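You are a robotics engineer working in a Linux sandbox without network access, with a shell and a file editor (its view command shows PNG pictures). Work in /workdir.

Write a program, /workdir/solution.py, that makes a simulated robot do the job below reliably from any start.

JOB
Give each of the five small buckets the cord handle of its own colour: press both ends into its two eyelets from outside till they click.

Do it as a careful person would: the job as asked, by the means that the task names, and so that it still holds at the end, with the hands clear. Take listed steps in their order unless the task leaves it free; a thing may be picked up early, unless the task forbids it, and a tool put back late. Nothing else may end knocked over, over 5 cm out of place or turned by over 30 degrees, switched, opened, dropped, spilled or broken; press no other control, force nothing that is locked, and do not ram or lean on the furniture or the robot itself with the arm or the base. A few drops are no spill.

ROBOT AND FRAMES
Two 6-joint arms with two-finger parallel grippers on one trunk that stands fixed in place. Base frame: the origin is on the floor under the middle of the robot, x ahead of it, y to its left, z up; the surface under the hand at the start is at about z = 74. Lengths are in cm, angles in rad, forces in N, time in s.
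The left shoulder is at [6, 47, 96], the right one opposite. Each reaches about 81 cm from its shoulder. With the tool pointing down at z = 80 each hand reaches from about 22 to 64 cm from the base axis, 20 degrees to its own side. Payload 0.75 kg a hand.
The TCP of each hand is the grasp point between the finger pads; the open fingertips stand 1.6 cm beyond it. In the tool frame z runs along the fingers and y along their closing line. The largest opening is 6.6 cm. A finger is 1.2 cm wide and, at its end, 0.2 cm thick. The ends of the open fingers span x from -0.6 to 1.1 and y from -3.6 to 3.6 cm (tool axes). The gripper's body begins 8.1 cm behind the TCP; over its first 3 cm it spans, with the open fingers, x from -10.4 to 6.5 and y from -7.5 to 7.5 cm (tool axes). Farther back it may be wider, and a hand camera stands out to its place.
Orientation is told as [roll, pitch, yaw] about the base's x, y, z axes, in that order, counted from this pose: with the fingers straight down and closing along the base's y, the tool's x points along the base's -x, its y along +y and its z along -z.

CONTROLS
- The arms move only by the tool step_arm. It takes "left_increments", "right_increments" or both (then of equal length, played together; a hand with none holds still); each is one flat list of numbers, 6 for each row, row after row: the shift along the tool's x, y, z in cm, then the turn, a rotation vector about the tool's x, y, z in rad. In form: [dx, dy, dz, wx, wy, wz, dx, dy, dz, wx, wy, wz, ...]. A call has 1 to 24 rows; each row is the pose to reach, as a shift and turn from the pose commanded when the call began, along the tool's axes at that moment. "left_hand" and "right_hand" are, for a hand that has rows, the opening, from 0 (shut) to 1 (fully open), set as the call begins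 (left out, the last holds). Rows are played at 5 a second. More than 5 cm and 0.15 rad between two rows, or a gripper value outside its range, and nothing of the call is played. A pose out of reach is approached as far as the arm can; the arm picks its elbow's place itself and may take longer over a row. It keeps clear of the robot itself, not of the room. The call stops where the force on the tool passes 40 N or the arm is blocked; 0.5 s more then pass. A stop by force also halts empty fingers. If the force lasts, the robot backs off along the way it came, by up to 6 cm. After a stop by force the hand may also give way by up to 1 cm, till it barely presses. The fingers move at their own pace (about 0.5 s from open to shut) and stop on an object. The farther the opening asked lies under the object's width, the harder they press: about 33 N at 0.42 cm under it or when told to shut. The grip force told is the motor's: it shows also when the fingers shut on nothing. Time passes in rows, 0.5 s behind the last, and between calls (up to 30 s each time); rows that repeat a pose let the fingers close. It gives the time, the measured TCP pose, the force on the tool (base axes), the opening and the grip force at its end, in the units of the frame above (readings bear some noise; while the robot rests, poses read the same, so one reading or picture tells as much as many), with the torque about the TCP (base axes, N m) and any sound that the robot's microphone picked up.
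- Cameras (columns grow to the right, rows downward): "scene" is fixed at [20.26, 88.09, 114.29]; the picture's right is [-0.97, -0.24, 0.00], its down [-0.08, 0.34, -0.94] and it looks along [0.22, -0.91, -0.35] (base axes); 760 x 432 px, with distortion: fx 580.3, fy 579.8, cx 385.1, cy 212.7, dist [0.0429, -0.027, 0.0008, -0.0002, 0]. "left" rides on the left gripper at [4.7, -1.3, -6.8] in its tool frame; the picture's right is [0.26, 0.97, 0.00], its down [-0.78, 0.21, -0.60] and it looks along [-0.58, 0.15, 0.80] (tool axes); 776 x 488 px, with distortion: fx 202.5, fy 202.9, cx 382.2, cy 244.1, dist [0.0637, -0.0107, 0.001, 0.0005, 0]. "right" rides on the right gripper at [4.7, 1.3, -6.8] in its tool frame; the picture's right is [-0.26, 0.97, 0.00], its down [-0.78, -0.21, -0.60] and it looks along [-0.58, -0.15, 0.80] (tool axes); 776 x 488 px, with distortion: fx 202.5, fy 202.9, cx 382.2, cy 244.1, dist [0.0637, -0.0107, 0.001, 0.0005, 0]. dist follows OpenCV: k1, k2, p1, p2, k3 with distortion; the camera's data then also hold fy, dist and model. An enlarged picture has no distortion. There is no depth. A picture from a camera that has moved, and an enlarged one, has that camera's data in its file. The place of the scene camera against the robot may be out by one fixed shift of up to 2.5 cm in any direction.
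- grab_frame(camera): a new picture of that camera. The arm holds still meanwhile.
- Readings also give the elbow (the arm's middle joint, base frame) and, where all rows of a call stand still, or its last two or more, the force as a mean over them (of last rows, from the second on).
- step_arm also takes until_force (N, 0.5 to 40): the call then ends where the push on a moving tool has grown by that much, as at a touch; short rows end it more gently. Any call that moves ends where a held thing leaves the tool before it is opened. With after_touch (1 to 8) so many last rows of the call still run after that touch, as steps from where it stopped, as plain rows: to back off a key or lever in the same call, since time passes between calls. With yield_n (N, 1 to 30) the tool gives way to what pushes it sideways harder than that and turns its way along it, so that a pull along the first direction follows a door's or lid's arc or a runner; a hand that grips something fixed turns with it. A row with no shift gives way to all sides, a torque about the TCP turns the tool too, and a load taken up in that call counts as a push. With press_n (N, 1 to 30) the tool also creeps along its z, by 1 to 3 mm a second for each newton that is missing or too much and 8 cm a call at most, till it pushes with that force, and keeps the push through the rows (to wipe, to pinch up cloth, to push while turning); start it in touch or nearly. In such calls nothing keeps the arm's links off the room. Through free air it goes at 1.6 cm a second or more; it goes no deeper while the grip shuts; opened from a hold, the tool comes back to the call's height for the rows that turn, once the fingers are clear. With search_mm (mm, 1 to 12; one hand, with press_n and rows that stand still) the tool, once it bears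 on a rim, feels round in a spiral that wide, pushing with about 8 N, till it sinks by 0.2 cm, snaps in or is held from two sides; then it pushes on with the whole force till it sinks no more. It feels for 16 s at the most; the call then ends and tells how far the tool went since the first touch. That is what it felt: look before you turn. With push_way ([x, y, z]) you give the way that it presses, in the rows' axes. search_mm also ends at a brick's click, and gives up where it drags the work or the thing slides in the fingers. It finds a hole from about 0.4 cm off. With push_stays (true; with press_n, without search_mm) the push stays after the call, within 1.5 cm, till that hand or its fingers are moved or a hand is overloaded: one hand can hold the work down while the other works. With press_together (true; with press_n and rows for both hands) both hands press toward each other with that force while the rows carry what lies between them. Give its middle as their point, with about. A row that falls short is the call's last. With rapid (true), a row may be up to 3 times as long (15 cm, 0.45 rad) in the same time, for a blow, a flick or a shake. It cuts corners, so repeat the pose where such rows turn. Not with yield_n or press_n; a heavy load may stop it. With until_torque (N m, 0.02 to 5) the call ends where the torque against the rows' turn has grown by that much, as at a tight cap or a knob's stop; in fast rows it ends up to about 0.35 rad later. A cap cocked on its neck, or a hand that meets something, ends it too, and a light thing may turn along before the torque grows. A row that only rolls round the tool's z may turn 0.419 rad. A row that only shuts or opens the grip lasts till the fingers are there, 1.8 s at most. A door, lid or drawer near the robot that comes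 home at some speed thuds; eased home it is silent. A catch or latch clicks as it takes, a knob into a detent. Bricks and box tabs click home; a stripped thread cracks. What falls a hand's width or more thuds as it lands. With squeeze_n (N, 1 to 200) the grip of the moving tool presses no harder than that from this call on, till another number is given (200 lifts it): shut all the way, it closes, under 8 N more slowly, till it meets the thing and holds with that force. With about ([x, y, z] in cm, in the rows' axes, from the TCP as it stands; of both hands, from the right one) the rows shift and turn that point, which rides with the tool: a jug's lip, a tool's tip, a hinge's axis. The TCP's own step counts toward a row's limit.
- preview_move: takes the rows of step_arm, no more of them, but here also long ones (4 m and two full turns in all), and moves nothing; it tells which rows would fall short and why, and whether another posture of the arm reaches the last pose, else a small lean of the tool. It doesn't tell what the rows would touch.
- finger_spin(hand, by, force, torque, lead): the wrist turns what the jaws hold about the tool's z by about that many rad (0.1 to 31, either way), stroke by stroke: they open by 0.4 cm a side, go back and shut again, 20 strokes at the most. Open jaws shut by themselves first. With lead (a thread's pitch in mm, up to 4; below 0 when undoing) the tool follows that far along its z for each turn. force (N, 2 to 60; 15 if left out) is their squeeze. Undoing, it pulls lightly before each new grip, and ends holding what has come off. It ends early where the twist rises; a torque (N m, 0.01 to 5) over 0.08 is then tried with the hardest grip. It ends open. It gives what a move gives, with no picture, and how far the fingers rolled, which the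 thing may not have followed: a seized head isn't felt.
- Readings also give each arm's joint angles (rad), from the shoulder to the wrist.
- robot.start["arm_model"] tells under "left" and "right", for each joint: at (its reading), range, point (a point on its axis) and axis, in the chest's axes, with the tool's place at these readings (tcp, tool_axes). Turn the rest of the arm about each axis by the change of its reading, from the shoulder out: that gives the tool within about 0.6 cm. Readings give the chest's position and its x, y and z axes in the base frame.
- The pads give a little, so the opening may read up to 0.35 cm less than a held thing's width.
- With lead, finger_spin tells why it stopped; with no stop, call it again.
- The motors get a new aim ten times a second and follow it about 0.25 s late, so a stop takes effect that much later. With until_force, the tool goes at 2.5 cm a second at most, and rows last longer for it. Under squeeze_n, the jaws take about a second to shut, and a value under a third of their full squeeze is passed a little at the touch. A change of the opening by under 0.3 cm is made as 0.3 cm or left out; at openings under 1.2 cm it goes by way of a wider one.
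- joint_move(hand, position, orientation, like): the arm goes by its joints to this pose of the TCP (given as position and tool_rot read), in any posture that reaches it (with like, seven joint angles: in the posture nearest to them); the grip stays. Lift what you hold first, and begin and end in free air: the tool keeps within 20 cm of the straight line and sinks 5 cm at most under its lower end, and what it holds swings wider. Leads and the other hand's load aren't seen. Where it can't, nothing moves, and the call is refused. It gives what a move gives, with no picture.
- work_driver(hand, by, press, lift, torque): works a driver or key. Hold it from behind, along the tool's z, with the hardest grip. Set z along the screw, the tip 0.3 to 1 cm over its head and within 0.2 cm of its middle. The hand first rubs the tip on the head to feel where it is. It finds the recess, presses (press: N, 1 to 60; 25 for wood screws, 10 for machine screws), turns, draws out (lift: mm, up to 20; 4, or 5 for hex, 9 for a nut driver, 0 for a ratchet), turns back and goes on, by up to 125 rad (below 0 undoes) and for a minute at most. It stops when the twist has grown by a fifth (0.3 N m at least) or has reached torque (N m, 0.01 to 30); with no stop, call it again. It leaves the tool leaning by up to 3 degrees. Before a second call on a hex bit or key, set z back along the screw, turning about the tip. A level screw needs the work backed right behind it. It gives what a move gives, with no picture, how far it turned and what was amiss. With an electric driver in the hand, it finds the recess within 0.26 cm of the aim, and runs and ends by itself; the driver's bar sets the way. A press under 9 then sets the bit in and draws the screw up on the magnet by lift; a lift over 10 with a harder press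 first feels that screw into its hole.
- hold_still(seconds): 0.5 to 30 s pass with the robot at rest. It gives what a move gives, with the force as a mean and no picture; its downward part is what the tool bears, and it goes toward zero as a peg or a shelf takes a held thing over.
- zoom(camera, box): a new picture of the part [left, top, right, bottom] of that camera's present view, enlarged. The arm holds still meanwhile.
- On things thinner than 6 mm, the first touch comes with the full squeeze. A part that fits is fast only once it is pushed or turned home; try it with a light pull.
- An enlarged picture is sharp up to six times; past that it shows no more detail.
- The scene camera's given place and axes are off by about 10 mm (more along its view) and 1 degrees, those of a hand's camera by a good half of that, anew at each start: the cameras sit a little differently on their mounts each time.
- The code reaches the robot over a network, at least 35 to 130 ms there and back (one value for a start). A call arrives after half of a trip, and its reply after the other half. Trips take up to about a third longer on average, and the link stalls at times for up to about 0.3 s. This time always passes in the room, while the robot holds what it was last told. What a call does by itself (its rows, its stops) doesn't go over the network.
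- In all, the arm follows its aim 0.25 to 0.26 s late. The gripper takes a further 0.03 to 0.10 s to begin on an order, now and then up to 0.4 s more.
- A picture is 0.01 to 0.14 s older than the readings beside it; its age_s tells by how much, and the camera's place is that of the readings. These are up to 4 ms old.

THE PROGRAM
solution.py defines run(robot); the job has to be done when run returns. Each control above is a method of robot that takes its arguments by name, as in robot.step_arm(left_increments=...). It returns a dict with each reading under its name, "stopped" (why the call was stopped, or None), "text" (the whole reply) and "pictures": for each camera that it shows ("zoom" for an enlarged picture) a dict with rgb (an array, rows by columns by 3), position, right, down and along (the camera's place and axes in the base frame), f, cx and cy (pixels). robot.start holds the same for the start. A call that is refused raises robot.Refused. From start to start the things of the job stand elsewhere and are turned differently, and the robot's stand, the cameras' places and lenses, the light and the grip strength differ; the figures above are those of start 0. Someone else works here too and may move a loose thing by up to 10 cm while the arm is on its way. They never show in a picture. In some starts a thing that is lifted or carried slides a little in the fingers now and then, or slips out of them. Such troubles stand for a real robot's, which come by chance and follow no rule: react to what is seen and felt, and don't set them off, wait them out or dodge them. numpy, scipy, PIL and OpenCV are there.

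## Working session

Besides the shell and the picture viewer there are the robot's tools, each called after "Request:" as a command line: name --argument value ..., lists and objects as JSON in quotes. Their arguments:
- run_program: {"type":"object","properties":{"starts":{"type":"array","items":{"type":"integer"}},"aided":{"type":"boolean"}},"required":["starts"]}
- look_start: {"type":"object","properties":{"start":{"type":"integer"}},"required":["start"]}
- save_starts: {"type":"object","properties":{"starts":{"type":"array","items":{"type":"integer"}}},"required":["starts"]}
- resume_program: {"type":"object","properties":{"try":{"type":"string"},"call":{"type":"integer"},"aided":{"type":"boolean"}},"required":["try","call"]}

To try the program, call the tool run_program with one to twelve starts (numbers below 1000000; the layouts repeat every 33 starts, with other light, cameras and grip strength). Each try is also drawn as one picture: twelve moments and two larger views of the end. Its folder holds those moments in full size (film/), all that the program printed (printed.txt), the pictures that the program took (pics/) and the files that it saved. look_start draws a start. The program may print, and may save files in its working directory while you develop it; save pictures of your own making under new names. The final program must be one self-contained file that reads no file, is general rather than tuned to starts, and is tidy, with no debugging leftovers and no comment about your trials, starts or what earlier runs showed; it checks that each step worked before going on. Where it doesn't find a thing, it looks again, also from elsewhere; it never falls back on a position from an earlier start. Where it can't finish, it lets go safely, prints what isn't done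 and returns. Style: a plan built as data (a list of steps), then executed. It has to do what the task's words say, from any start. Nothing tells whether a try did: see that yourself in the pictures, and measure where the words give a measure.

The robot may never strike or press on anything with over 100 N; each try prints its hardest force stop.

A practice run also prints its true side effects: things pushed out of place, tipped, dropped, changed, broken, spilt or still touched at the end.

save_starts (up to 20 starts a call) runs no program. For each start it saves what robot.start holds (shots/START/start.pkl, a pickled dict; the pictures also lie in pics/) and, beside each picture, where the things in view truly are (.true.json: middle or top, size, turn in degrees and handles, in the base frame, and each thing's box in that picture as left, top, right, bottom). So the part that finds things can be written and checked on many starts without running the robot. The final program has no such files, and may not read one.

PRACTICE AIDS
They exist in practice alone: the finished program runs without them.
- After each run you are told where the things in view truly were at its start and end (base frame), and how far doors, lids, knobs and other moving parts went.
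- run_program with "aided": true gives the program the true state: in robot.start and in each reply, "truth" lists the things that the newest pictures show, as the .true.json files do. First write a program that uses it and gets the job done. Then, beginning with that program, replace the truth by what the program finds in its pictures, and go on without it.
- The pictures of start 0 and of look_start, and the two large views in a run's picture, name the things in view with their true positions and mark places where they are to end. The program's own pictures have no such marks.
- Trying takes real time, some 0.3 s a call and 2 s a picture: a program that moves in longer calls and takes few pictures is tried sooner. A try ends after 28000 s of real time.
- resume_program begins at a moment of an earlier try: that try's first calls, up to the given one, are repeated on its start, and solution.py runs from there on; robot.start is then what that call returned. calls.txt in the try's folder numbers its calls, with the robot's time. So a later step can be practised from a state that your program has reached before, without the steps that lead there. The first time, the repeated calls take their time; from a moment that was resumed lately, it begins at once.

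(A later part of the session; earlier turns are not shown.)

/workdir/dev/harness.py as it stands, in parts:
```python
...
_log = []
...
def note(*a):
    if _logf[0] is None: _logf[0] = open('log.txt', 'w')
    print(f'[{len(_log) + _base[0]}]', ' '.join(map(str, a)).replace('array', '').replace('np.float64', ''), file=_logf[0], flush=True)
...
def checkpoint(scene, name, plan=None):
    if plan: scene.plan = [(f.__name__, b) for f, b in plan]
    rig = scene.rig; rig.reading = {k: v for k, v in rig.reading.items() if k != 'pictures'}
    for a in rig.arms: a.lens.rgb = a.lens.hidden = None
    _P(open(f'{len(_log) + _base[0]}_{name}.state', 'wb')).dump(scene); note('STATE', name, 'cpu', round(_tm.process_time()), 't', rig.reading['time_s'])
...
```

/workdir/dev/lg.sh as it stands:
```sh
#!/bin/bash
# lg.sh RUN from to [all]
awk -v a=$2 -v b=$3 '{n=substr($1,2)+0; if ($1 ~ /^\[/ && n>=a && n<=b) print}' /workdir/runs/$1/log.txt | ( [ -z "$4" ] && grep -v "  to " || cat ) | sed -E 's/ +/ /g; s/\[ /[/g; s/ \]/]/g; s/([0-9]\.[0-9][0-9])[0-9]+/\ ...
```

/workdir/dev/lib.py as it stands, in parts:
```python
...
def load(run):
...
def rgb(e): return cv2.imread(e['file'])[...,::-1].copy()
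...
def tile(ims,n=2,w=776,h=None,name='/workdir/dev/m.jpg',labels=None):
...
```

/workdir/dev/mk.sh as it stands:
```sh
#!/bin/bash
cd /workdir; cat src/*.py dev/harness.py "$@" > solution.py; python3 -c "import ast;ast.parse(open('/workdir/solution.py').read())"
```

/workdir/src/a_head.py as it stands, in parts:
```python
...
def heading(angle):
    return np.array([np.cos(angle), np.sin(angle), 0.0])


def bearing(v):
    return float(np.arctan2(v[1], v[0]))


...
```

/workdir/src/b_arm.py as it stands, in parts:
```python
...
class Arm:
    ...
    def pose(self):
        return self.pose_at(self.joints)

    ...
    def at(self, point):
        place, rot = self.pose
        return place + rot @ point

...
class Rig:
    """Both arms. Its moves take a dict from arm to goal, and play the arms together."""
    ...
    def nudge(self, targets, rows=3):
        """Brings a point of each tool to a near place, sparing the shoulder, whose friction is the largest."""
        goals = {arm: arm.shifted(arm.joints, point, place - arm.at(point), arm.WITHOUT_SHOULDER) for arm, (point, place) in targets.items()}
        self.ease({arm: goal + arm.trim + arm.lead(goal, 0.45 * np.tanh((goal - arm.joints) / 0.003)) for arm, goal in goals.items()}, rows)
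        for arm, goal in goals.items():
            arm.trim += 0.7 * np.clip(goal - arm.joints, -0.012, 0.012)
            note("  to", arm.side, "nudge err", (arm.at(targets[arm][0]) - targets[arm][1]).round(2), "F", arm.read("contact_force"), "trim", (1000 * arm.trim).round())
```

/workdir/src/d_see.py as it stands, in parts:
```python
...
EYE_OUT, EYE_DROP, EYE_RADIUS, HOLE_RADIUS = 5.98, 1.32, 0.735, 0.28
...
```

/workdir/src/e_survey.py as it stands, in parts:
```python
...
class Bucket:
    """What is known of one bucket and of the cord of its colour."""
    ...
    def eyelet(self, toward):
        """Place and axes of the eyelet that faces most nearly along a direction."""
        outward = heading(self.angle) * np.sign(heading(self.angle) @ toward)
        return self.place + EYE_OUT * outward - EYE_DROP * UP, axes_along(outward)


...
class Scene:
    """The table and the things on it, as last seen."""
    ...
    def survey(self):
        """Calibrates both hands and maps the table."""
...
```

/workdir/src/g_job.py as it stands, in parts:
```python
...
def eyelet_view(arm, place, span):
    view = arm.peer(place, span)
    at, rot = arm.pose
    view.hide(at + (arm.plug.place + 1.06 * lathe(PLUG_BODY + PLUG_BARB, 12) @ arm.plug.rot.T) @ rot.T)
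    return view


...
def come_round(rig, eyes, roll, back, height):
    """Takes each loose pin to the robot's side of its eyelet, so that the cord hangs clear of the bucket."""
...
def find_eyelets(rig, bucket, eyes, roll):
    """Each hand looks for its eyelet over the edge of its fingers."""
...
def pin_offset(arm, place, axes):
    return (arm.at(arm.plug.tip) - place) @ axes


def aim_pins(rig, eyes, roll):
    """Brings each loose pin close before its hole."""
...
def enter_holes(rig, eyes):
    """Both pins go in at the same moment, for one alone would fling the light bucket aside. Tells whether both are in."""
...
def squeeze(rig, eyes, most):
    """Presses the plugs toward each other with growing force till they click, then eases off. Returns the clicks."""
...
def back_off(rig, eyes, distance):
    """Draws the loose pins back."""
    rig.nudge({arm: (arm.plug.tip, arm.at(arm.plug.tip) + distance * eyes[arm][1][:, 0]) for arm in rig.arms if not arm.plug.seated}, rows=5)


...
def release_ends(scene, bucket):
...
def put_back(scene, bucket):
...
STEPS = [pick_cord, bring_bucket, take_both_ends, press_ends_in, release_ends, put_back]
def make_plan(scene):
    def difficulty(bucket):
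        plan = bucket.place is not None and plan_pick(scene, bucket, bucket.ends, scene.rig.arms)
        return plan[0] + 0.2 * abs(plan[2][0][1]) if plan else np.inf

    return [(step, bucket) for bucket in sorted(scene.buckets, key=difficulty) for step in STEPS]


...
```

View /workdir/dev/m.jpg

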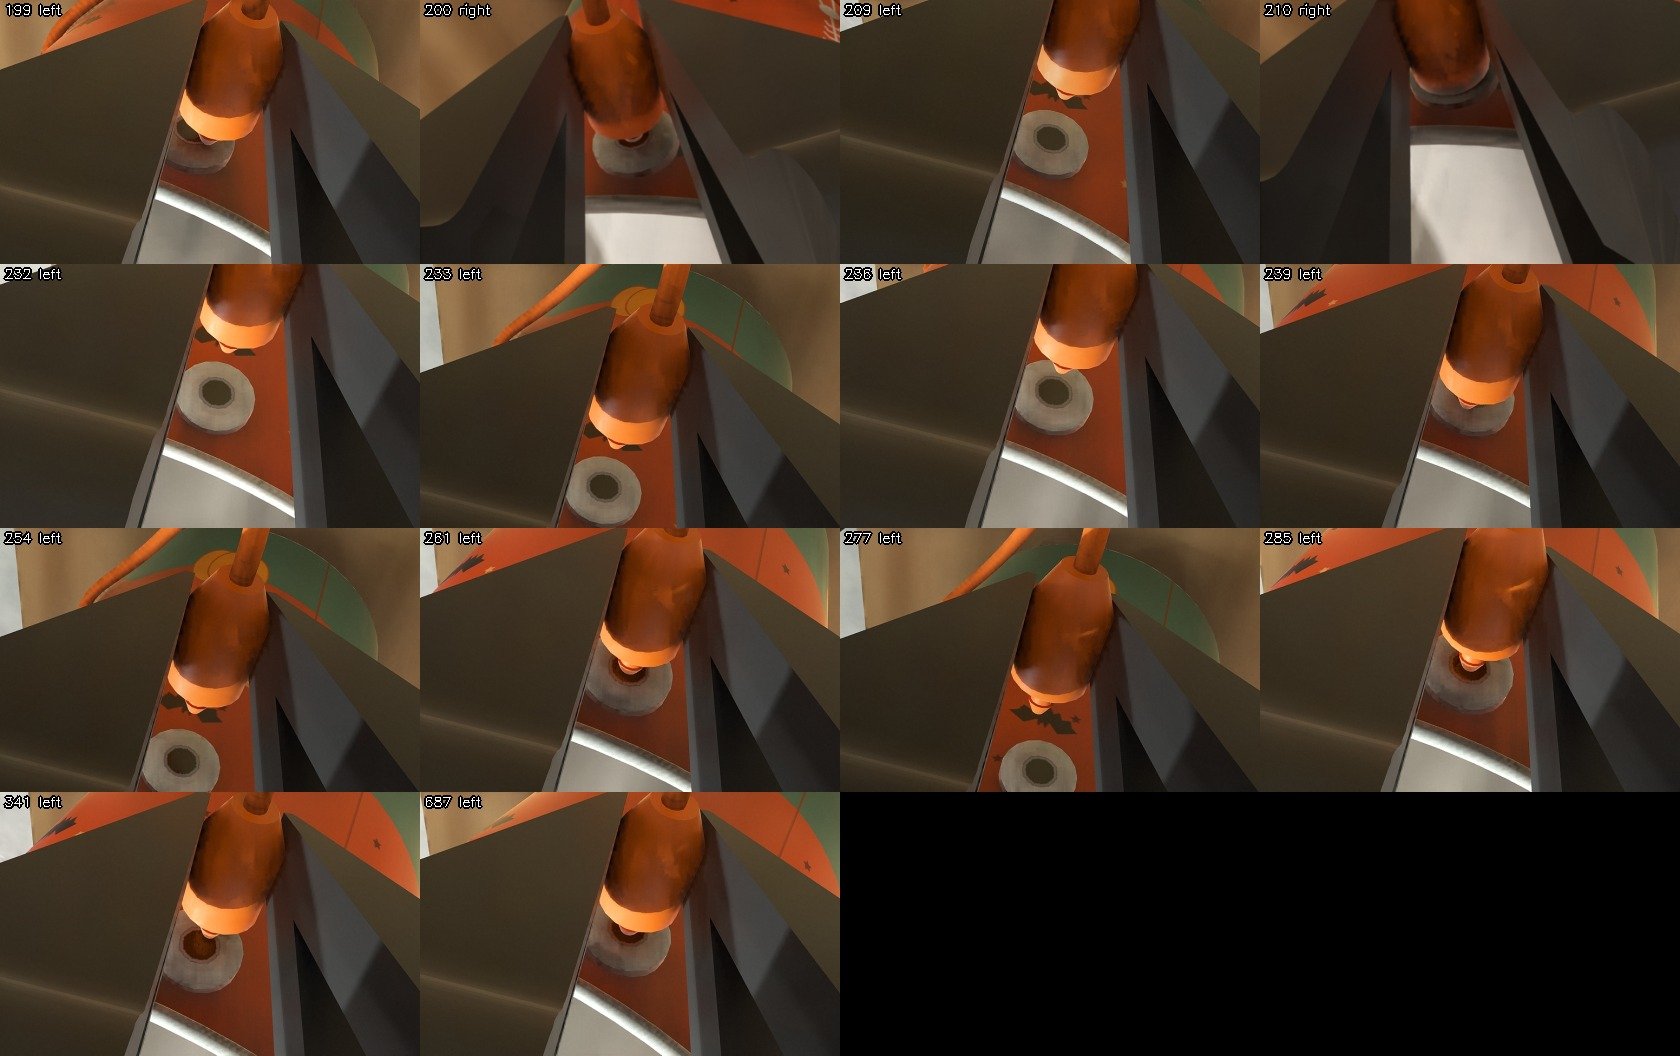

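```bash
cd /workdir; python3 -c "
import json
d=json.load(open('shots/0/pics/000_left.true.json'))
print([k for k in d]); seen=set()
for t in d['things']:
    if t['name'] not in seen: print(t); seen.add(t['name'])
"; dev/lg.sh 036_start99 180 297 | grep -E "eyelet" | cut -c1-130; dev/lg.sh 036_start99 670 695 | cut -c1-130
```

```text
['time_s', 'things']
{'name': 'cord handle', 'centre': [31.6, -5.0, 74.3], 'corners': [[29.1, -12.0, 74.6], [33.7, -12.2, 74.6], [33.6, 0.4, 74.2], [30.0, 0.6, 74.2]], 'top_z': 74.6, 'box': [120, -12, 253, 78]}
{'name': 'cord end', 'centre': [29.0, -13.3, 74.6], 'size': [1.3, 1.3, 2.7], 'yaw': -2.0, 'tilt': 90, 'foot_top_z': [73.9, 75.3]}
{'name': 'small bucket', 'centre': [51.1, 17.9, 79.4], 'size': [11.8, 12.0, 10.7], 'yaw': -99.0, 'tilt': 0, 'foot_top_z': [74.0, 84.7], 'box': [305, 198, 386, 283]}
[183] eyelet left [34.95 13.48 83.22] [0.12 0.99 0.] 45 0.96 rel [-1.67 -6.92 -8.20]
[184] eyelet right [33.42 1.82 83.28] [-0.14 -0.99 0.01] 45 0.98 rel [-1.53 6.79 -7.89]
[187] eyelet left [34.98 13.49 83.17] [0.13 0.99 -0.01] 39 0.66 rel [-1.41 0.02 -0.05]
[188] eyelet right [33.48 1.80 83.02] [-0.13 -0.99 -0.01] 44 0.94 rel [-1.34 0.11 -0.19]
[193] eyelet left [34.98 13.48 83.16] [0.12 0.99 -0.01] 34 0.72 rel [-0.66 -0.06 0.03]
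[194] eyelet right [33.48 1.78 83.06] [-0.13 -0.99 -0.01] 35 0.82 rel [-0.71 -0.05 0.00]
[209] eyelet left [34.59 12.30 83.16] [0.14 0.98 -0.02] 39 0.79 rel [-1.40 -0.03 -0.13]
[210] eyelet right [33.66 2.9 83.74] [-0.14 -0.98 -0.00] 5 0.09 rel [-1.46 0.41 0.69]
[213] eyelet left [34.93 13.30 83.15] [0.13 0.99 -0.00] 45 0.94 rel [-1.54 -6.93 -7.88]
[216] eyelet left [35.19 12.42 83.62] [0.13 0.99 -0.] 3 0.16 rel [-2.18 -0.36 0.53]
[220] eyelet left [35.29 13.30 83.29] [0.13 0.99 0.00] 1 -0.0 rel [-0.64 -0.30 0.09]
[227] eyelet left [35.40 11.85 83.44] [0.08 0.99 0.00] 18 0.14 rel [-3.14 -7.54 -7.74]
[229] eyelet left [34.67 13.31 85.61] [0.11 0.98 0.12] 45 0.97 rel [-2.60 -6.61 -8.50]
[232] eyelet left [34.74 13.4 85.55] [0.12 0.98 0.10] 39 0.89 rel [-1.36 -0.06 -0.02]
[236] eyelet left [34.75 13.46 85.50] [0.12 0.99 0.07] 31 0.66 rel [-0.70 -0.00 0.00]
[250] eyelet left [34.41 13.13 85.28] [0.10 0.98 0.12] 45 0.97 rel [-2.9 -6.76 -7.93]
[253] eyelet left [34.57 13.16 85.45] [0.10 0.98 0.11] 41 0.89 rel [-1.27 -0.15 0.28]
[257] eyelet left [34.57 13.22 85.6] [0.10 0.98 0.10] 33 0.67 rel [-0.74 0.02 0.24]
[273] eyelet left [34.43 13.28 85.49] [0.10 0.98 0.12] 45 0.97 rel [-2.38 -6.74 -7.86]
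[276] eyelet left [34.90 13.09 85.48] [0.11 0.98 0.11] 45 0.99 rel [-1.46 -0.49 0.17]
[280] eyelet left [34.87 13.17 85.60] [0.11 0.98 0.09] 32 0.67 rel [-0.55 0.01 0.18]
[671] held left [-1.11 0.00 1.17] [-0.98 -0.00 0.18] 0.68 fault 0.08
[671] STATE orange_press_ends_in cpu 63 t 870.0
[674] eyelet left [34.07 14.93 81.91] [0.28 0.95 -0.01] 11 0.06 rel [0.84 -5.94 -9.38]
[676] eyelet left [34.56 13.21 85.20] [0.12 0.98 0.09] 45 0.98 rel [-2.78 -6.62 -8.77]
[677] STATE ready cpu 64 t 878.9
[679] eyelet left [34.88 12.97 84.93] [0.12 0.99 0.07] 46 0.97 rel [-1.45 -0.46 -0.19]
[680] held left [-1.11 0.00 1.15] [-0.98 0.00 0.17] 0.72 fault 0.13
[683] eyelet left [34.85 13.04 85.00] [0.11 0.99 0.07] 33 0.55 rel [-0.7 0.04 0.13]
[687] washer [0. -0.05 0.25] 21.0
[687] ENTER 0 [True] [[0.24, 0.06 , -0.00]] [[-0.04, -0.04, -0.02]]
[688] squeeze 7 [[-0.23, -0.15, -0.01], [8., 1., -1.], [-0.67, 0.21, -0.], [10., 0., -1.]]
[689] squeeze 12 [[-0.42, -0.06, 0.05], [14., 2., 1.], [-0.68, 0.2 , 0.01], [14., -1., -2.]]
[690] squeeze 15 [[-0.49, -0.1 , 0.14], [18., 1., 1.], [-0.68, 0.14, -0.03], [16., 1., -1.]]
[691] HEARD snap
[691] squeeze 17 [[-0.7 , -0. , 0.18], [16., -1., 1.], [-0.77, 0.1 , 0.03], [16., -0., -1.]]
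[692] RESULT orange 1
[692] STATE orange_release_ends cpu 64 t 895.2
[695] STATE orange_put_back cpu 64 t 899.4
```

```bash
cd /workdir; dev/lg.sh 036_start104 520 530 1; dev/lg.sh 036_start106 535 557 | grep -E "plug|TROU"; dev/lg.sh 036_start100 610 625 | grep -E "plug|TROU|held|shut"; dev/lg.sh 036_start99 864 875 1;  dev/lg.sh 036_start103 478 488 1; cat > dev/pic.py <<'E'
from lib import *
# pic.py cols width run:ids ...
n=int(sys.argv[1]); w=int(sys.argv[2]); Q=[];L=[]
for s in sys.argv[3:]:
    run,ids=s.split(':'); run=sorted(glob.glob('/workdir/runs/'+run))[0]; P=load(run)['pics']
    for t in ids.split(','):
        a,b=(t.split('-')+[t])[:2]
        for e in P:
            if int(a)<=e['i']<=int(b): Q.append(rgb(e)); L.append(f"{run.split('start')[-1]}:{e['i']} {e['args']['camera'][0]}")
tile(Q,n,w,labels=L)
E
cd dev; python3 pic.py 4 400 036_start104:524-529,566 036_start106:538-542 036_start100:617-624 036_start99:868-874 036_start103:482-487
```

```text
[520] to left [31.5 -2. 98.] err [0.13 0.08 -0.07] F [-0.7 0.1 -2.6] w 6.57
[522] to left [35.8 -4.2 99.] err [0.32 0.11 -1.71] F [3.6 -3. -0.2] w 6.57
[522] to right [35. -17. 128.] err [-0.06 -0.33 0.06] F [-1.4 -4. -5.4] w 1.14
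[525] plug 0.47 15 [34.03 -8.90 95.07] [0.06 0.16 -0.98] in hand [-1.07 1.57 5.28] [-0.99 -0.08 0.05]
[526] to left [34.3 -5. 97.8] err [-0.05 -0.05 0.04] F [-0.8 -0.3 -2.1] w 3.38
[527] plug 0.42 17 [32.70 -9.24 97.09] [0.03 0.23 -0.97] in hand [0.93 1.12 4.30] [-0.99 0.03 0.12]
[528] to left [32.7 -8.7 98.6] err [-0.07 0.02 0.02] F [-3.5 4.9 -0.5] w 3.38
[529] plug 0.06 6 [32.07 -9.55 97.76] [0.06 0.22 -0.97] in hand [-0.34 0.51 1.21] [-0.97 -0.02 0.20]
[529] TROUBLE black take_both_ends the black cord's end is not where it was
[529] STATE black_recover cpu 60 t 715.5
[540] plug 0.44 17 [34.76 -12.18 92.50] [-0.03 0.19 -0.98] in hand [-3.14 0.63 9.12] [-0.99 0.02 0.02]
[542] plug 0.49 9 [34.69 -11.91 93.92] [0.04 0.26 -0.96] in hand [0.10 0.05 3.80] [-0.99 -0.06 0.12]
[542] TROUBLE black take_both_ends the black cord's end is not where it was
[557] plug 0.53 7 [30.30 -8.88 94.73] [0.02 -0.13 -0.99] in hand [-3.25 4.87 5.81] [-0.94 -0.04 0.32]
[557] TROUBLE black take_both_ends the black cord's end is not where it was
[612] plug 0.63 22 [34.63 7.56 95.44] [-0.27 -0.23 -0.93] in hand [-2.07 -0.99 4.04] [-0.95 -0.28 -0.02]
[614] plug 0.68 21 [34.82 7.14 94.09] [-0.3 -0.29 -0.90] in hand [-2.29 0.53 4.71] [-0.99 -0.03 0.13]
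[616] plug 0.45 17 [35.31 7.87 93.77] [-0.31 -0.35 -0.88] in hand [-0.68 0.42 1.81] [-0.99 -0.02 0.13]
[618] plug 0.48 14 [35.47 7.41 92.84] [-0.38 -0.40 -0.83] in hand [-1.99 0.36 1.13] [-0.99 -0.11 0.06]
[620] plug 0.48 14 [34.96 7.24 92.37] [-0.31 -0.41 -0.85] in hand [-1.87 -0.17 1.19] [-0.99 -0.04 0.06]
[622] plug 0.47 14 [35.29 6.55 92.14] [-0.34 -0.46 -0.81] in hand [-1.65 0.46 0.66] [-0.99 -0.07 0.01]
[623] shut 0.0 25.5
[624] TROUBLE black take_both_ends the fingers did not get the plug properly
[865] to right [50.7 -11.6 87.] err [0.04 0.07 0.01] F [4.2 3.7 -1.6] w 2.84
[866] to right [50.7 -11.6 93.] err [0.01 0.1 -0.09] F [0.8 -0.4 -2.6] w 2.84
[867] to right [45.4 -15.4 95.5] err [0.09 0.15 0.31] F [0.4 0.6 -1.6] w 6.6
[868] sight yellow [56.18 -15.91 84.36] [0.00 0.00 1.] 0.94 eye 0.34 -3.0
[868] STATE black_pick_cord cpu 77 t 1126.1
[868] pick plan 0.9, 'right', [27.91, -31.26, 74.63], 0.2, -0.15
[869] to right [28.4 -30. 93.] err [0.09 0.18 0.01] F [3.3 2.6 -0.9] w 2.81
[870] to right [28.8 -29.7 80.6] err [0.14 0.03 0.1] F [-1.1 -0.8 1.5] w 2.81
[871] plug 0.95 47 [27.16 -31.74 73.85] [-0.29 -0.95 0.00] in hand [-1.03 -0.11 7.23] [-0.98 -0.03 0.19]
[872] to right [28.1 -30.2 76.6] err [0.02 0.13 0.02] F [0.5 0.2 2.1] w 2.81
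[873] plug 0.98 25 [26.81 -32.36 73.40] [-0.28 -0.96 -0.02] in hand [-1.82 -0.06 3.69] [-0.97 0.01 0.21]
[874] TROUBLE black pick_cord a move was stopped: stopped in row 3 right hand: the force on the tool passed its limit at 52 N the readings are from after the stop; the commanded pose is now 
[874] STATE black_recover cpu 77 t 1134.3
[478] to right [55. -37.1 87.1] err [-0.15 0.12 -0.11] F [4.3 0.5 -1.5] w 2.77
[479] to right [54.9 -37. 93.] err [-0.17 0.09 -0.21] F [0.2 -0.9 -2.8] w 2.77
[480] to right [42.8 -29.8 95.6] err [0.06 0.09 0.07] F [3.3 2.6 -0.1] w 6.58
[481] sight purple [52.77 -31.43 84.32] [0.01 0.00 1.] 0.98 eye 0.29 -3.05
[481] STATE black_pick_cord cpu 62 t 660.2
[481] pick plan 0.0, 'right', [47.14, -40.28, 74.63], 0.2, 0
[482] to right [46.8 -41.6 93.] err [-0.12 0.05 0.01] F [-4. 0.4 -0.1] w 2.77
[483] to right [46.7 -41.9 80.6] err [-0.22 0.11 -0.12] F [0.4 0.5 1.] w 2.77
[484] plug 0.79 23 [47.23 -39.55 73.43] [0.28 0.95 -0.06] in hand [-0.82 -0.17 7.38] [-0.96 -0.03 0.27]
[485] to right [46.8 -41. 76.3] err [-0.06 0.37 -0.11] F [-3.8 -0.8 1.8] w 2.77
[486] plug 0.74 14 [47.54 -39.17 72.76] [0.29 0.95 -0.07] in hand [-1.10 -0.37 3.62] [-0.97 -0.01 0.20]
[487] TROUBLE black pick_cord a move was stopped: stopped in row 3 right hand: the force on the tool passed its limit at 41 N the readings are from after the stop; the commanded pose is now 
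[487] STATE black_recover cpu 62 t 668.6
```

View /workdir/dev/m.jpg

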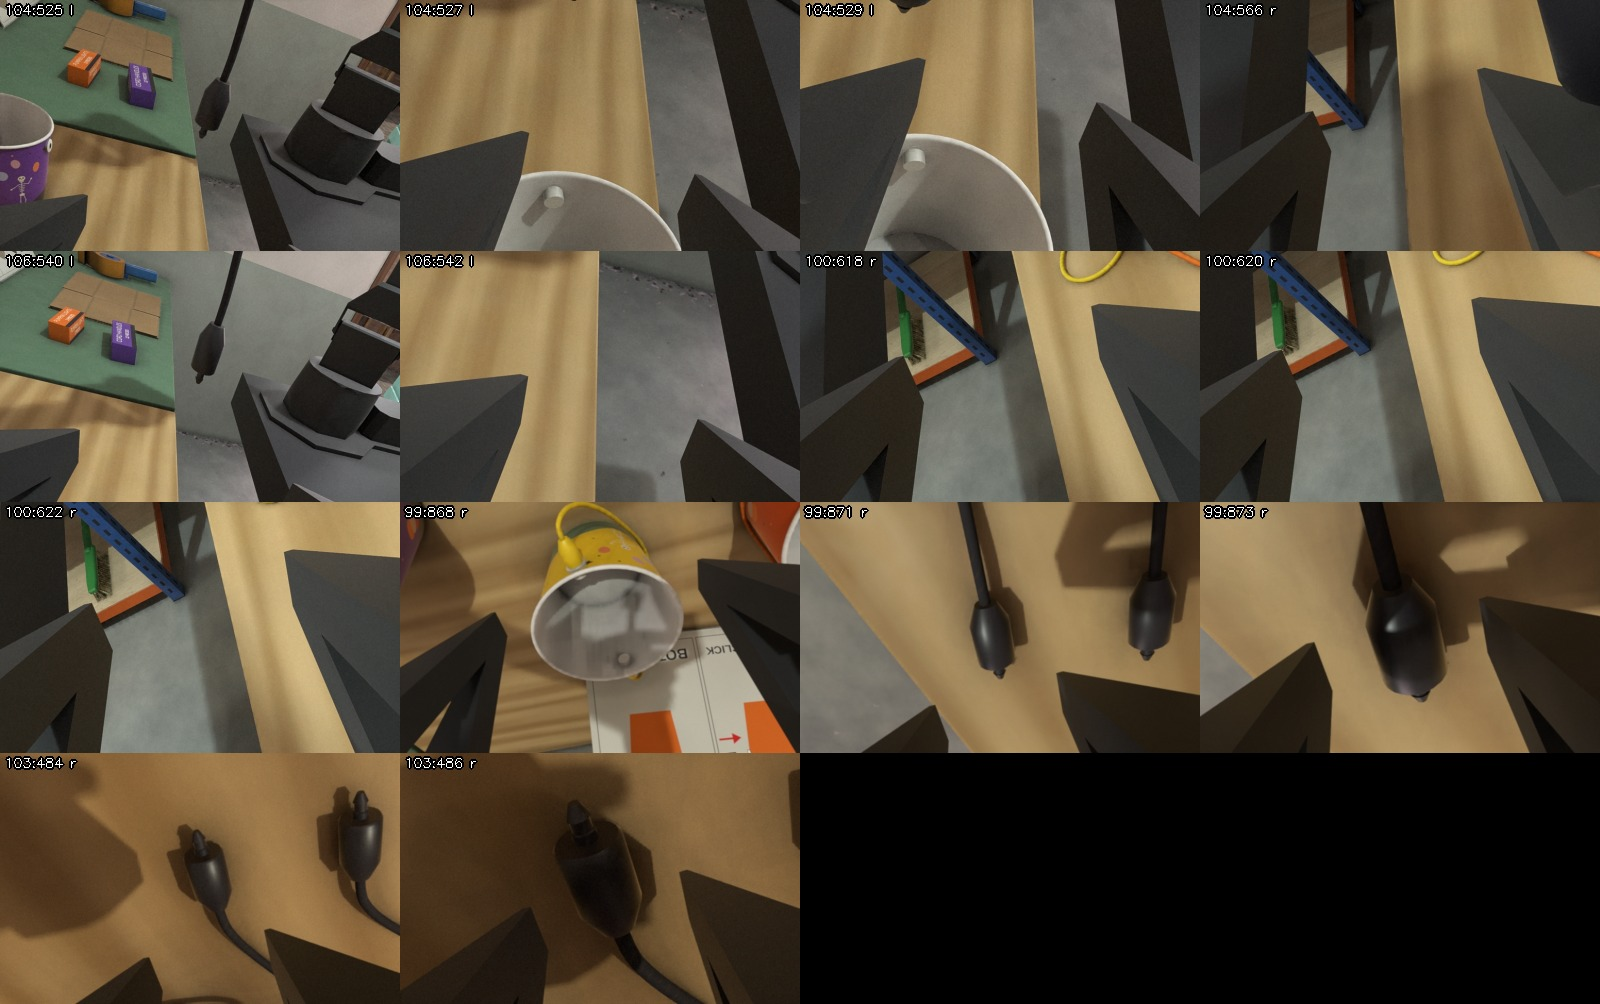

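```bash
cd /workdir; cat > dev/e13.py <<'E'
def _truth(rig, eyes):
    out = {}
    for arm in rig.arms:
        eyelet_view(arm, eyes[arm][0] + 0.5 * eyes[arm][1][:, 0], 5.0)
        T = _log[-1]['truth']
        T = T if isinstance(T, list) else sum((v if isinstance(v, list) else v['things'] for v in T.values()), [])
        b = min((t for t in T if t['name'] == 'small bucket'), key=lambda t: np.linalg.norm(t['centre'] - eyes[arm][0] + 6 * eyes[arm][1][:, 0]))
        p = min((t for t in T if t['name'] == 'cord end'), key=lambda t: np.linalg.norm(t['centre'] - eyes[arm][0]))
        o = max((heading(np.radians(b['yaw'] + 90 * k)) for k in range(4)), key=lambda o: o @ eyes[arm][1][:, 0])
        eye = np.r_[b['centre'][:2], 83.23] + EYE_OUT * o
        axis = arm.pose[1] @ arm.plug.rot[:, 0]
        tip = p['centre'] + 1.35 * axis
        out[arm] = (tip - eye) @ eyes[arm][1]
        note('TRUE', arm.side, out[arm], 'bel', pin_offset(arm, *eyes[arm]), 'tiperr', (arm.at(arm.plug.tip) - tip) @ eyes[arm][1], 'eyeerr', (eyes[arm][0] - eye) @ eyes[arm][1],
             'yaw', round(np.degrees(bearing(axis)), 1), p['yaw'], b['yaw'], 'tilt', round(np.degrees(np.arccos(axis[2])), 1), p['tilt'], b['tilt'])
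    return out
def _main(robot):
    cv2.setNumThreads(1)
    scene=Scene(Rig(robot)); scene.survey(); rig = scene.rig
    order = [b for f, b in make_plan(scene) if f is pick_cord and b.colour != 'black']
    k = int(_tm.time() * 1000)
    for bucket in order[:2]:
        for step in STEPS[:3]:
            checkpoint(scene, bucket.colour + '_' + step.__name__)
            step(scene, bucket)
        eyes = {arm: bucket.eyelet([0, arm.sign, 0]) for arm in rig.arms}
        roll = bucket.spot[2]
        come_round(rig, eyes, roll, 6.0, 15.0)
        Bucket.is_at_spot, old = (lambda s: True), Bucket.is_at_spot
        for n in range(8):
            k += 1
            find_eyelets(rig, bucket, eyes, roll)
            scene.eyes = eyes; checkpoint(scene, "ready")
            aim_pins(rig, eyes, roll)
            true = _truth(rig, eyes)
            if k % 2 or n > 2:
                for arm in rig.arms:
                    eyes[arm] = eyes[arm][0] + eyes[arm][1] @ (pin_offset(arm, *eyes[arm]) - true[arm]), eyes[arm][1]
                for gap in (0.3, 0.3, 0.3, 0.3):
                    astray = [arm for arm in rig.arms if (np.abs(pin_offset(arm, *eyes[arm]) - [gap, 0, 0]) > [0.08, 0.05, 0.05]).any()]
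                    if astray:
                        rig.nudge({arm: (arm.plug.tip, eyes[arm][0] + gap * eyes[arm][1][:, 0]) for arm in astray})
                note('CORRECTED'); _truth(rig, eyes)
            if enter_holes(rig, eyes) and n >= 2:
                clicks = squeeze(rig, eyes, 21); note('RESULT', clicks)
                if clicks < 2: return
                bucket.seated = 2; _truth(rig, eyes)
                break
            back_off(rig, eyes, 1.6)
        else: return
        Bucket.is_at_spot = old
        if bucket is order[0]:
            release_ends(scene, bucket); put_back(scene, bucket)
E
dev/mk.sh dev/e13.py
```

```text
(no output)
```

Request:
run_program --starts '[99,100,103,104,106,108,110,111]' --aided true

```text
start 99: the program ran to its end; ended at 441 s after 380 calls; force stops 0; side effects: cord orange a is still touched; cord orange b is still touched; treat orange is still touched; picture: runs/037_start99/film.png
truly, at the start (base frame, cm): cord handle middle [31.6, -5.0, 74.3]; cord end middle [29.0, -13.3, 74.6], turned -2.0 degrees; cord end middle [33.6, -13.5, 74.6], turned 178.0 degrees; cord handle middle [32.6, -22.9, 74.3]; cord end middle [27.8, -30.1, 74.6], turned -16.0 degrees; cord end middle [32.4, -31.6, 74.6], turned 160.0 degrees; cord handle middle [31.4, 12.9, 74.3]; cord end middle [30.2, 21.5, 74.6], turned -6.0 degrees; cord end middle [35.0, 20.8, 74.6], turned 170.0 degrees; cord handle middle [30.3, 25.8, 74.3]; cord end middle [27.6, 34.1, 74.6], turned 4.0 degrees; cord end middle [32.4, 34.3, 74.6], turned 179.0 degrees; cord handle middle [36.1, -9.3, 74.3]; cord end middle [31.4, -2.0, 74.6], turned 18.0 degrees; cord end middle [36.1, -0.6, 74.6], turned -166.0 degrees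; small bucket middle [55.2, -15.9, 79.4], turned -89.0 degrees
truly, at the end (base frame, cm): cord handle middle [46.7, 35.8, 79.4]; cord end middle [53.1, 39.2, 83.2], turned -37.0 degrees; cord end middle [39.9, 38.1, 83.4], turned 95.0 degrees; cord handle middle [32.6, -22.9, 74.3]; cord end middle [27.8, -30.1, 74.6], turned -16.0 degrees; cord end middle [32.4, -31.6, 74.6], turned 160.0 degrees; cord handle middle [36.5, 6.6, 79.0]; cord end middle [38.4, -0.3, 83.1], turned 171.0 degrees; cord end middle [39.4, 12.9, 83.3], turned 177.0 degrees; cord handle middle [30.8, 25.9, 74.3]; cord end middle [27.6, 34.1, 74.6], turned 2.0 degrees; cord end middle [32.5, 34.3, 74.6], turned -178.0 degrees; cord handle middle [36.6, -9.9, 74.3]; cord end middle [30.1, -4.3, 74.6], turned -132.0 degrees; cord end middle [36.1, -0.6, 74.6], turned -164.0 degrees; small bucket middle [38.9, 6.4, 79.4], turned -4.0 degrees

start 100: the program ran to its end; ended at 226 s after 173 calls; force stops 0; side effects: cord green a is still touched; cord green b is still touched; picture: runs/037_start100/film.png
truly, at the start (base frame, cm): cord handle middle [45.9, -12.2, 74.3]; cord end middle [42.5, -19.3, 74.6], turned -25.0 degrees; cord end middle [46.7, -21.3, 74.6], turned 155.0 degrees; cord handle middle [32.8, -24.6, 74.3]; cord end middle [35.3, -32.9, 74.6], turned 35.0 degrees; cord end middle [39.3, -30.3, 74.6], turned -150.0 degrees; cord handle middle [45.3, 25.7, 74.3]; cord end middle [38.6, 31.3, 74.6], turned 38.0 degrees; cord end middle [42.5, 34.0, 74.6], turned -148.0 degrees; cord handle middle [37.5, 35.6, 74.3]; cord end middle [38.3, 43.5, 74.6], turned -5.0 degrees; cord end middle [43.1, 42.9, 74.6], turned 170.0 degrees; cord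 handle middle [37.0, -3.8, 74.3]; cord end middle [33.6, 4.2, 74.6], turned 9.0 degrees; cord end middle [38.3, 4.8, 74.6], turned -175.0 degrees; small bucket middle [58.7, 28.9, 79.4], turned -106.0 degrees
truly, at the end (base frame, cm): cord handle middle [35.5, 11.8, 79.4]; cord end middle [39.2, 5.4, 83.4], turned -121.0 degrees; cord end middle [37.5, 18.9, 83.2], turned 9.0 degrees; cord handle middle [32.8, -24.6, 74.3]; cord handle middle [45.3, 25.7, 74.3]; cord end middle [38.6, 31.3, 74.6], turned 38.0 degrees; cord end middle [42.5, 34.0, 74.6], turned -148.0 degrees; cord handle middle [37.5, 35.6, 74.3]; cord end middle [38.3, 43.5, 74.6], turned -5.0 degrees; cord end middle [43.1, 42.9, 74.6], turned 170.0 degrees; cord handle middle [37.0, -3.8, 74.3]; cord end middle [33.6, 4.2, 74.6], turned 9.0 degrees; cord end middle [38.3, 4.8, 74.6], turned -175.0 degrees; small bucket middle [38.4, 12.2, 79.6], turned 7.0 degrees; small bucket middle [56.5, 8.0, 79.4], turned -86.0 degrees; small bucket middle [56.8, -8.4, 79.4], turned -87.0 degrees

start 103: the program ran to its end; ended at 243 s after 188 calls; force stops 0; side effects: cord green a is still touched; cord green b is still touched; picture: runs/037_start103/film.png
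truly, at the start (base frame, cm): cord handle middle [36.7, -4.7, 74.3]; cord end middle [33.2, -12.7, 74.6], turned 171.0 degrees; cord end middle [38.1, -13.3, 74.6], turned -8.0 degrees; cord handle middle [43.7, -32.5, 74.3]; cord end middle [42.5, -39.8, 74.6], turned -14.0 degrees; cord end middle [47.0, -41.1, 74.6], turned 165.0 degrees; cord handle middle [39.6, 13.9, 74.3]; cord end middle [33.0, 19.7, 74.6], turned 35.0 degrees; cord end middle [37.1, 22.3, 74.6], turned -149.0 degrees; cord handle middle [40.7, 38.2, 74.3]; cord end middle [34.0, 43.8, 74.6], turned 37.0 degrees; cord end middle [38.0, 46.5, 74.6], turned -148.0 degrees; cord handle middle [29.9, -0.6, 74.3]; cord end middle [33.9, 6.9, 74.6], turned -32.0 degrees; cord end middle [37.5, 3.8, 74.6], turned -43.0 degrees; small bucket middle [54.6, -9.7, 79.4], turned -93.0 degrees
truly, at the end (base frame, cm): cord handle middle [37.7, -2.7, 79.4]; cord end middle [38.3, -10.3, 83.2], turned -21.0 degrees; cord end middle [42.7, 3.0, 83.2], turned -18.0 degrees; cord handle middle [43.7, -32.5, 74.3]; cord end middle [42.5, -39.8, 74.6], turned -14.0 degrees; cord handle middle [39.6, 13.9, 74.3]; cord end middle [33.0, 19.7, 74.6], turned 35.0 degrees; cord end middle [37.1, 22.3, 74.6], turned -149.0 degrees; cord handle middle [40.7, 38.2, 74.3]; cord end middle [34.0, 43.8, 74.6], turned 37.0 degrees; cord end middle [38.0, 46.5, 74.6], turned -148.0 degrees; cord handle middle [29.9, -0.6, 74.3]; cord end middle [33.9, 6.9, 74.6], turned -32.0 degrees; cord end middle [37.5, 3.8, 74.6], turned -43.0 degrees; small bucket middle [40.8, -3.4, 79.4], turned 163.0 degrees; small bucket middle [51.5, 8.0, 79.4], turned -86.0 degrees

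start 104: the program ran to its end; ended at 252 s after 216 calls; force stops 0; side effects: cord green a is still touched; cord green b is still touched; picture: runs/037_start104/film.png
truly, at the start (base frame, cm): cord handle middle [35.1, -16.4, 74.3]; cord end middle [35.6, -25.0, 74.6], turned 22.0 degrees; cord end middle [40.1, -23.4, 74.6], turned -163.0 degrees; cord handle middle [28.5, -35.0, 74.3]; cord end middle [30.5, -43.5, 74.6], turned 31.0 degrees; cord end middle [34.7, -41.2, 74.6], turned -153.0 degrees; cord handle middle [36.4, 17.9, 74.3]; cord end middle [34.1, 25.9, 74.6], turned 172.0 degrees; cord end middle [37.7, 26.6, 74.6], turned -172.0 degrees; cord handle middle [29.7, 27.2, 74.3]; cord end middle [27.7, 35.7, 74.6], turned -3.0 degrees; cord end middle [32.6, 35.4, 74.6], turned 177.0 degrees; cord handle middle [40.5, -6.6, 74.3]; cord end middle [36.1, 0.9, 74.6], turned 17.0 degrees; cord end middle [40.7, 2.1, 74.6], turned -168.0 degrees; small bucket middle [51.5, -11.2, 79.4], turned -88.0 degrees
truly, at the end (base frame, cm): cord handle middle [30.9, -12.6, 79.1]; cord end middle [34.6, -19.0, 83.3], turned 4.0 degrees; cord end middle [32.6, -5.2, 82.8], turned 12.0 degrees; cord handle middle [28.5, -35.0, 74.3]; cord handle middle [36.4, 17.9, 74.3]; cord end middle [34.1, 25.9, 74.6], turned 172.0 degrees; cord end middle [37.7, 26.6, 74.6], turned -172.0 degrees; cord handle middle [29.7, 27.2, 74.3]; cord end middle [27.7, 35.7, 74.6], turned -3.0 degrees; cord end middle [32.6, 35.4, 74.6], turned 177.0 degrees; cord handle middle [40.5, -6.6, 74.3]; cord end middle [36.1, 0.9, 74.6], turned 17.0 degrees; cord end middle [40.7, 2.1, 74.6], turned -168.0 degrees; small bucket middle [33.9, -12.4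, 79.4], turned 6.0 degrees; small bucket middle [51.5, -11.2, 79.4], turned -88.0 degrees; small bucket middle [51.5, 3.0, 79.4], turned -86.0 degrees

start 106: the program ran to its end; ended at 233 s after 185 calls; force stops 0; side effects: cord green a is still touched; cord green b is still touched; picture: runs/037_start106/film.png
truly, at the start (base frame, cm): cord handle middle [41.9, -3.9, 74.3]; cord end middle [36.6, -10.8, 74.6], turned -20.0 degrees; cord end middle [41.0, -12.6, 74.6], turned 156.0 degrees; cord handle middle [49.9, -34.4, 74.3]; cord end middle [45.9, -42.2, 74.6], turned -9.0 degrees; cord handle middle [38.6, 15.1, 74.3]; cord end middle [35.4, 23.1, 74.6], turned 8.0 degrees; cord end middle [40.2, 23.6, 74.6], turned -177.0 degrees; cord handle middle [40.3, 25.8, 74.3]; cord end middle [33.9, 31.6, 74.6], turned 34.0 degrees; cord end middle [38.0, 34.2, 74.6], turned -151.0 degrees; cord handle middle [35.3, 3.7, 74.3]; cord end middle [34.4, 12.3, 74.6], turned -7.0 degrees; cord end middle [39.1, 11.5, 74.6], turned 168.0 degrees; small bucket middle [56.1, -11.0, 79.4], turned -90.0 degrees; small bucket middle [56.7, 17.5, 79.4], turned -94.0 degrees
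truly, at the end (base frame, cm): cord handle middle [40.1, -7.4, 79.8]; cord end middle [45.3, -12.9, 83.4], turned 18.0 degrees; cord end middle [40.7, 0.3, 83.0], turned 20.0 degrees; cord handle middle [38.6, 15.1, 74.3]; cord end middle [35.4, 23.1, 74.6], turned 8.0 degrees; cord end middle [40.2, 23.6, 74.6], turned -177.0 degrees; cord handle middle [40.3, 25.8, 74.3]; cord end middle [33.9, 31.6, 74.6], turned 34.0 degrees; cord end middle [38.0, 34.2, 74.6], turned -151.0 degrees; cord handle middle [35.3, 3.7, 74.3]; cord end middle [34.4, 12.3, 74.6], turned -7.0 degrees; cord end middle [39.1, 11.5, 74.6], turned 168.0 degrees; small bucket middle [43.3, -6.6, 79.4], turned -162.0 degrees; small bucket middle [56.1, -11.0, 79.4], turned -90.0 degrees; small bucket middle [56.5, 3.0, 79.4], turned -86.0 degrees; small bucket middle [62.1, -27.8, 79.4], turned -98.0 degrees

start 108: the program ran to its end; ended at 245 s after 189 calls; force stops 0; side effects: cord green a is still touched; cord green b is still touched; picture: runs/037_start108/film.png
truly, at the start (base frame, cm): cord handle middle [42.5, -4.4, 74.3]; cord end middle [41.1, -12.7, 74.6], turned 179.0 degrees; cord end middle [46.0, -12.5, 74.6], turned 2.0 degrees; cord handle middle [43.6, -21.0, 74.3]; cord end middle [40.1, -29.0, 74.6], turned -8.0 degrees; cord end middle [44.7, -29.6, 74.6], turned 172.0 degrees; cord handle middle [43.5, 4.5, 74.3]; cord end middle [37.9, 10.8, 74.6], turned 31.0 degrees; cord end middle [42.2, 13.5, 74.6], turned 21.0 degrees; cord handle middle [32.0, 34.1, 74.3]; cord end middle [32.8, 42.8, 74.6], turned -21.0 degrees; cord end middle [37.4, 41.0, 74.6], turned 158.0 degrees; cord handle middle [36.9, -6.1, 74.3]; cord end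 middle [32.4, 1.3, 74.6], turned 15.0 degrees; cord end middle [37.0, 2.5, 74.6], turned 15.0 degrees; small bucket middle [56.3, 14.9, 79.4], turned -106.0 degrees
truly, at the end (base frame, cm): cord handle middle [33.3, -10.8, 90.7]; cord end middle [38.6, -16.5, 94.2], turned 6.0 degrees; cord end middle [32.5, -3.7, 95.0], turned 31.0 degrees; cord handle middle [43.6, -21.0, 74.3]; cord handle middle [42.2, -0.5, 74.3]; cord end middle [39.1, 4.9, 74.6], turned 1.0 degrees; cord end middle [42.7, 10.1, 74.6], turned -177.0 degrees; cord handle middle [32.0, 34.1, 74.3]; cord end middle [32.8, 42.8, 74.6], turned -21.0 degrees; cord end middle [37.4, 41.0, 74.6], turned 158.0 degrees; cord handle middle [37.0, -6.3, 74.3]; cord end middle [32.4, 1.3, 74.6], turned 15.0 degrees; cord end middle [37.2, 2.2, 74.6], turned 16.0 degrees; small bucket middle [43.1, -7.5, 79.7], turned -149.0 degrees; small bucket middle [58.3, -19.8, 79.4], turned -90.0 degrees; small bucket middle [56.5, -2.0, 79.4], turned -86.0 degrees
Traceback (most recent call last):
  File "solution.py", line 1589, in run
    _main(_Spy(robot))
    ~~~~~^^^^^^^^^^^^^
  File "solution.py", line 1639, in _main
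    find_eyelets(rig, bucket, eyes, roll)
    ~~~~~~~~~~~~^^^^^^^^^^^^^^^^^^^^^^^^^
  File "solution.py", line 1379, in find_eyelets
    raise Trouble(f"the {bucket.colour} bucket has left its place")
<run_path>.Trouble: the green bucket has left its place

start 110: the program ran to its end; ended at 241 s after 191 calls; force stops 0; side effects: cord orange a is still touched; cord orange b is still touched; picture: runs/037_start110/film.png
truly, at the start (base frame, cm): cord handle middle [32.9, -24.8, 74.3]; cord end middle [26.5, -30.7, 74.6], turned 149.0 degrees; cord end middle [30.8, -33.3, 74.6], turned 148.0 degrees; cord handle middle [28.2, -37.7, 74.3]; cord end middle [29.1, -46.4, 74.6], turned 21.0 degrees; cord end middle [33.4, -44.7, 74.6], turned -159.0 degrees; cord handle middle [25.1, 5.0, 74.3]; cord end middle [27.6, 13.4, 74.6], turned -30.0 degrees; cord end middle [31.7, 10.8, 74.6], turned 145.0 degrees; cord handle middle [37.3, 15.3, 74.3]; cord end middle [33.3, 23.0, 74.6], turned 13.0 degrees; cord end middle [38.0, 23.9, 74.6], turned -171.0 degrees; cord handle middle [31.2, -8.0, 74.3]; cord end middle [24.7, -2.2, 74.6], turned 35.0 degrees; cord end middle [28.7, 0.4, 74.6], turned -150.0 degrees; small bucket middle [49.3, 10.2, 79.4], turned -124.0 degrees
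truly, at the end (base frame, cm): cord handle middle [32.9, -24.8, 74.3]; cord end middle [26.5, -30.7, 74.6], turned 149.0 degrees; cord end middle [30.8, -33.3, 74.6], turned 148.0 degrees; cord handle middle [28.2, -37.7, 74.3]; cord end middle [33.4, -44.7, 74.6], turned -159.0 degrees; cord handle middle [36.7, -0.5, 79.4]; cord end middle [39.7, -7.4, 83.3], turned -178.0 degrees; cord end middle [39.0, 6.5, 83.1], turned -5.0 degrees; cord handle middle [37.3, 15.3, 74.3]; cord end middle [33.3, 23.0, 74.6], turned 13.0 degrees; cord end middle [38.0, 23.9, 74.6], turned -171.0 degrees; cord handle middle [31.2, -8.0, 74.3]; cord end middle [24.7, -2.2, 74.6], turned 35.0 degrees; cord end middle [28.7, 0.4, 74.6], turned -150.0 degrees; small bucket middle [39.1, -0.2, 79.4], turned 1.0 degrees; small bucket middle [49.3, 10.2, 79.4], turned -124.0 degrees

start 111: the program ran to its end; ended at 296 s after 268 calls; force stops 0; side effects: cord green a is still touched; cord green b is still touched; picture: runs/037_start111/film.png
truly, at the start (base frame, cm): cord handle middle [40.0, -14.6, 74.3]; cord end middle [35.7, -22.1, 74.6], turned -12.0 degrees; cord end middle [40.4, -23.3, 74.6], turned 164.0 degrees; cord handle middle [37.5, -39.6, 74.3]; cord end middle [37.4, -48.3, 74.6], turned 17.0 degrees; cord end middle [42.0, -47.1, 74.6], turned -167.0 degrees; cord handle middle [36.5, 3.5, 74.3]; cord end middle [32.1, 10.0, 74.6], turned 32.0 degrees; cord end middle [36.2, 12.6, 74.6], turned -148.0 degrees; cord handle middle [27.8, 27.4, 74.3]; cord end middle [25.1, 35.7, 74.6], turned 5.0 degrees; cord end middle [29.9, 35.9, 74.6], turned -180.0 degrees; cord handle middle [24.0, -10.9, 74.3]; cord end middle [21.7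, -2.4, 74.6], turned 1.0 degrees; cord end middle [26.5, -2.5, 74.6], turned 177.0 degrees; small bucket middle [52.2, 15.4, 79.4], turned -114.0 degrees
truly, at the end (base frame, cm): cord handle middle [34.2, -8.5, 79.3]; cord end middle [36.1, -15.8, 83.2], turned -12.0 degrees; cord handle middle [37.5, -39.6, 74.3]; cord end middle [37.4, -48.3, 74.6], turned 17.0 degrees; cord end middle [42.0, -47.1, 74.6], turned -167.0 degrees; cord handle middle [36.5, 3.5, 74.3]; cord end middle [32.1, 10.0, 74.6], turned 32.0 degrees; cord end middle [36.2, 12.6, 74.6], turned -148.0 degrees; cord handle middle [24.0, -10.9, 74.3]; cord end middle [21.7, -2.4, 74.6], turned 1.0 degrees; cord end middle [26.5, -2.5, 74.6], turned 177.0 degrees; small bucket middle [37.1, -9.3, 79.4], turned 171.0 degrees; small bucket middle [46.6, -1.7, 79.4], turned -88.0 degrees; small bucket middle [54.7, -17.3, 79.4], turned -87.0 degrees; small bucket middle [46.8, -35.3, 79.4], turned -80.0 degrees; small bucket middle [52.2, 15.4, 79.4], turned -114.0 degrees
```

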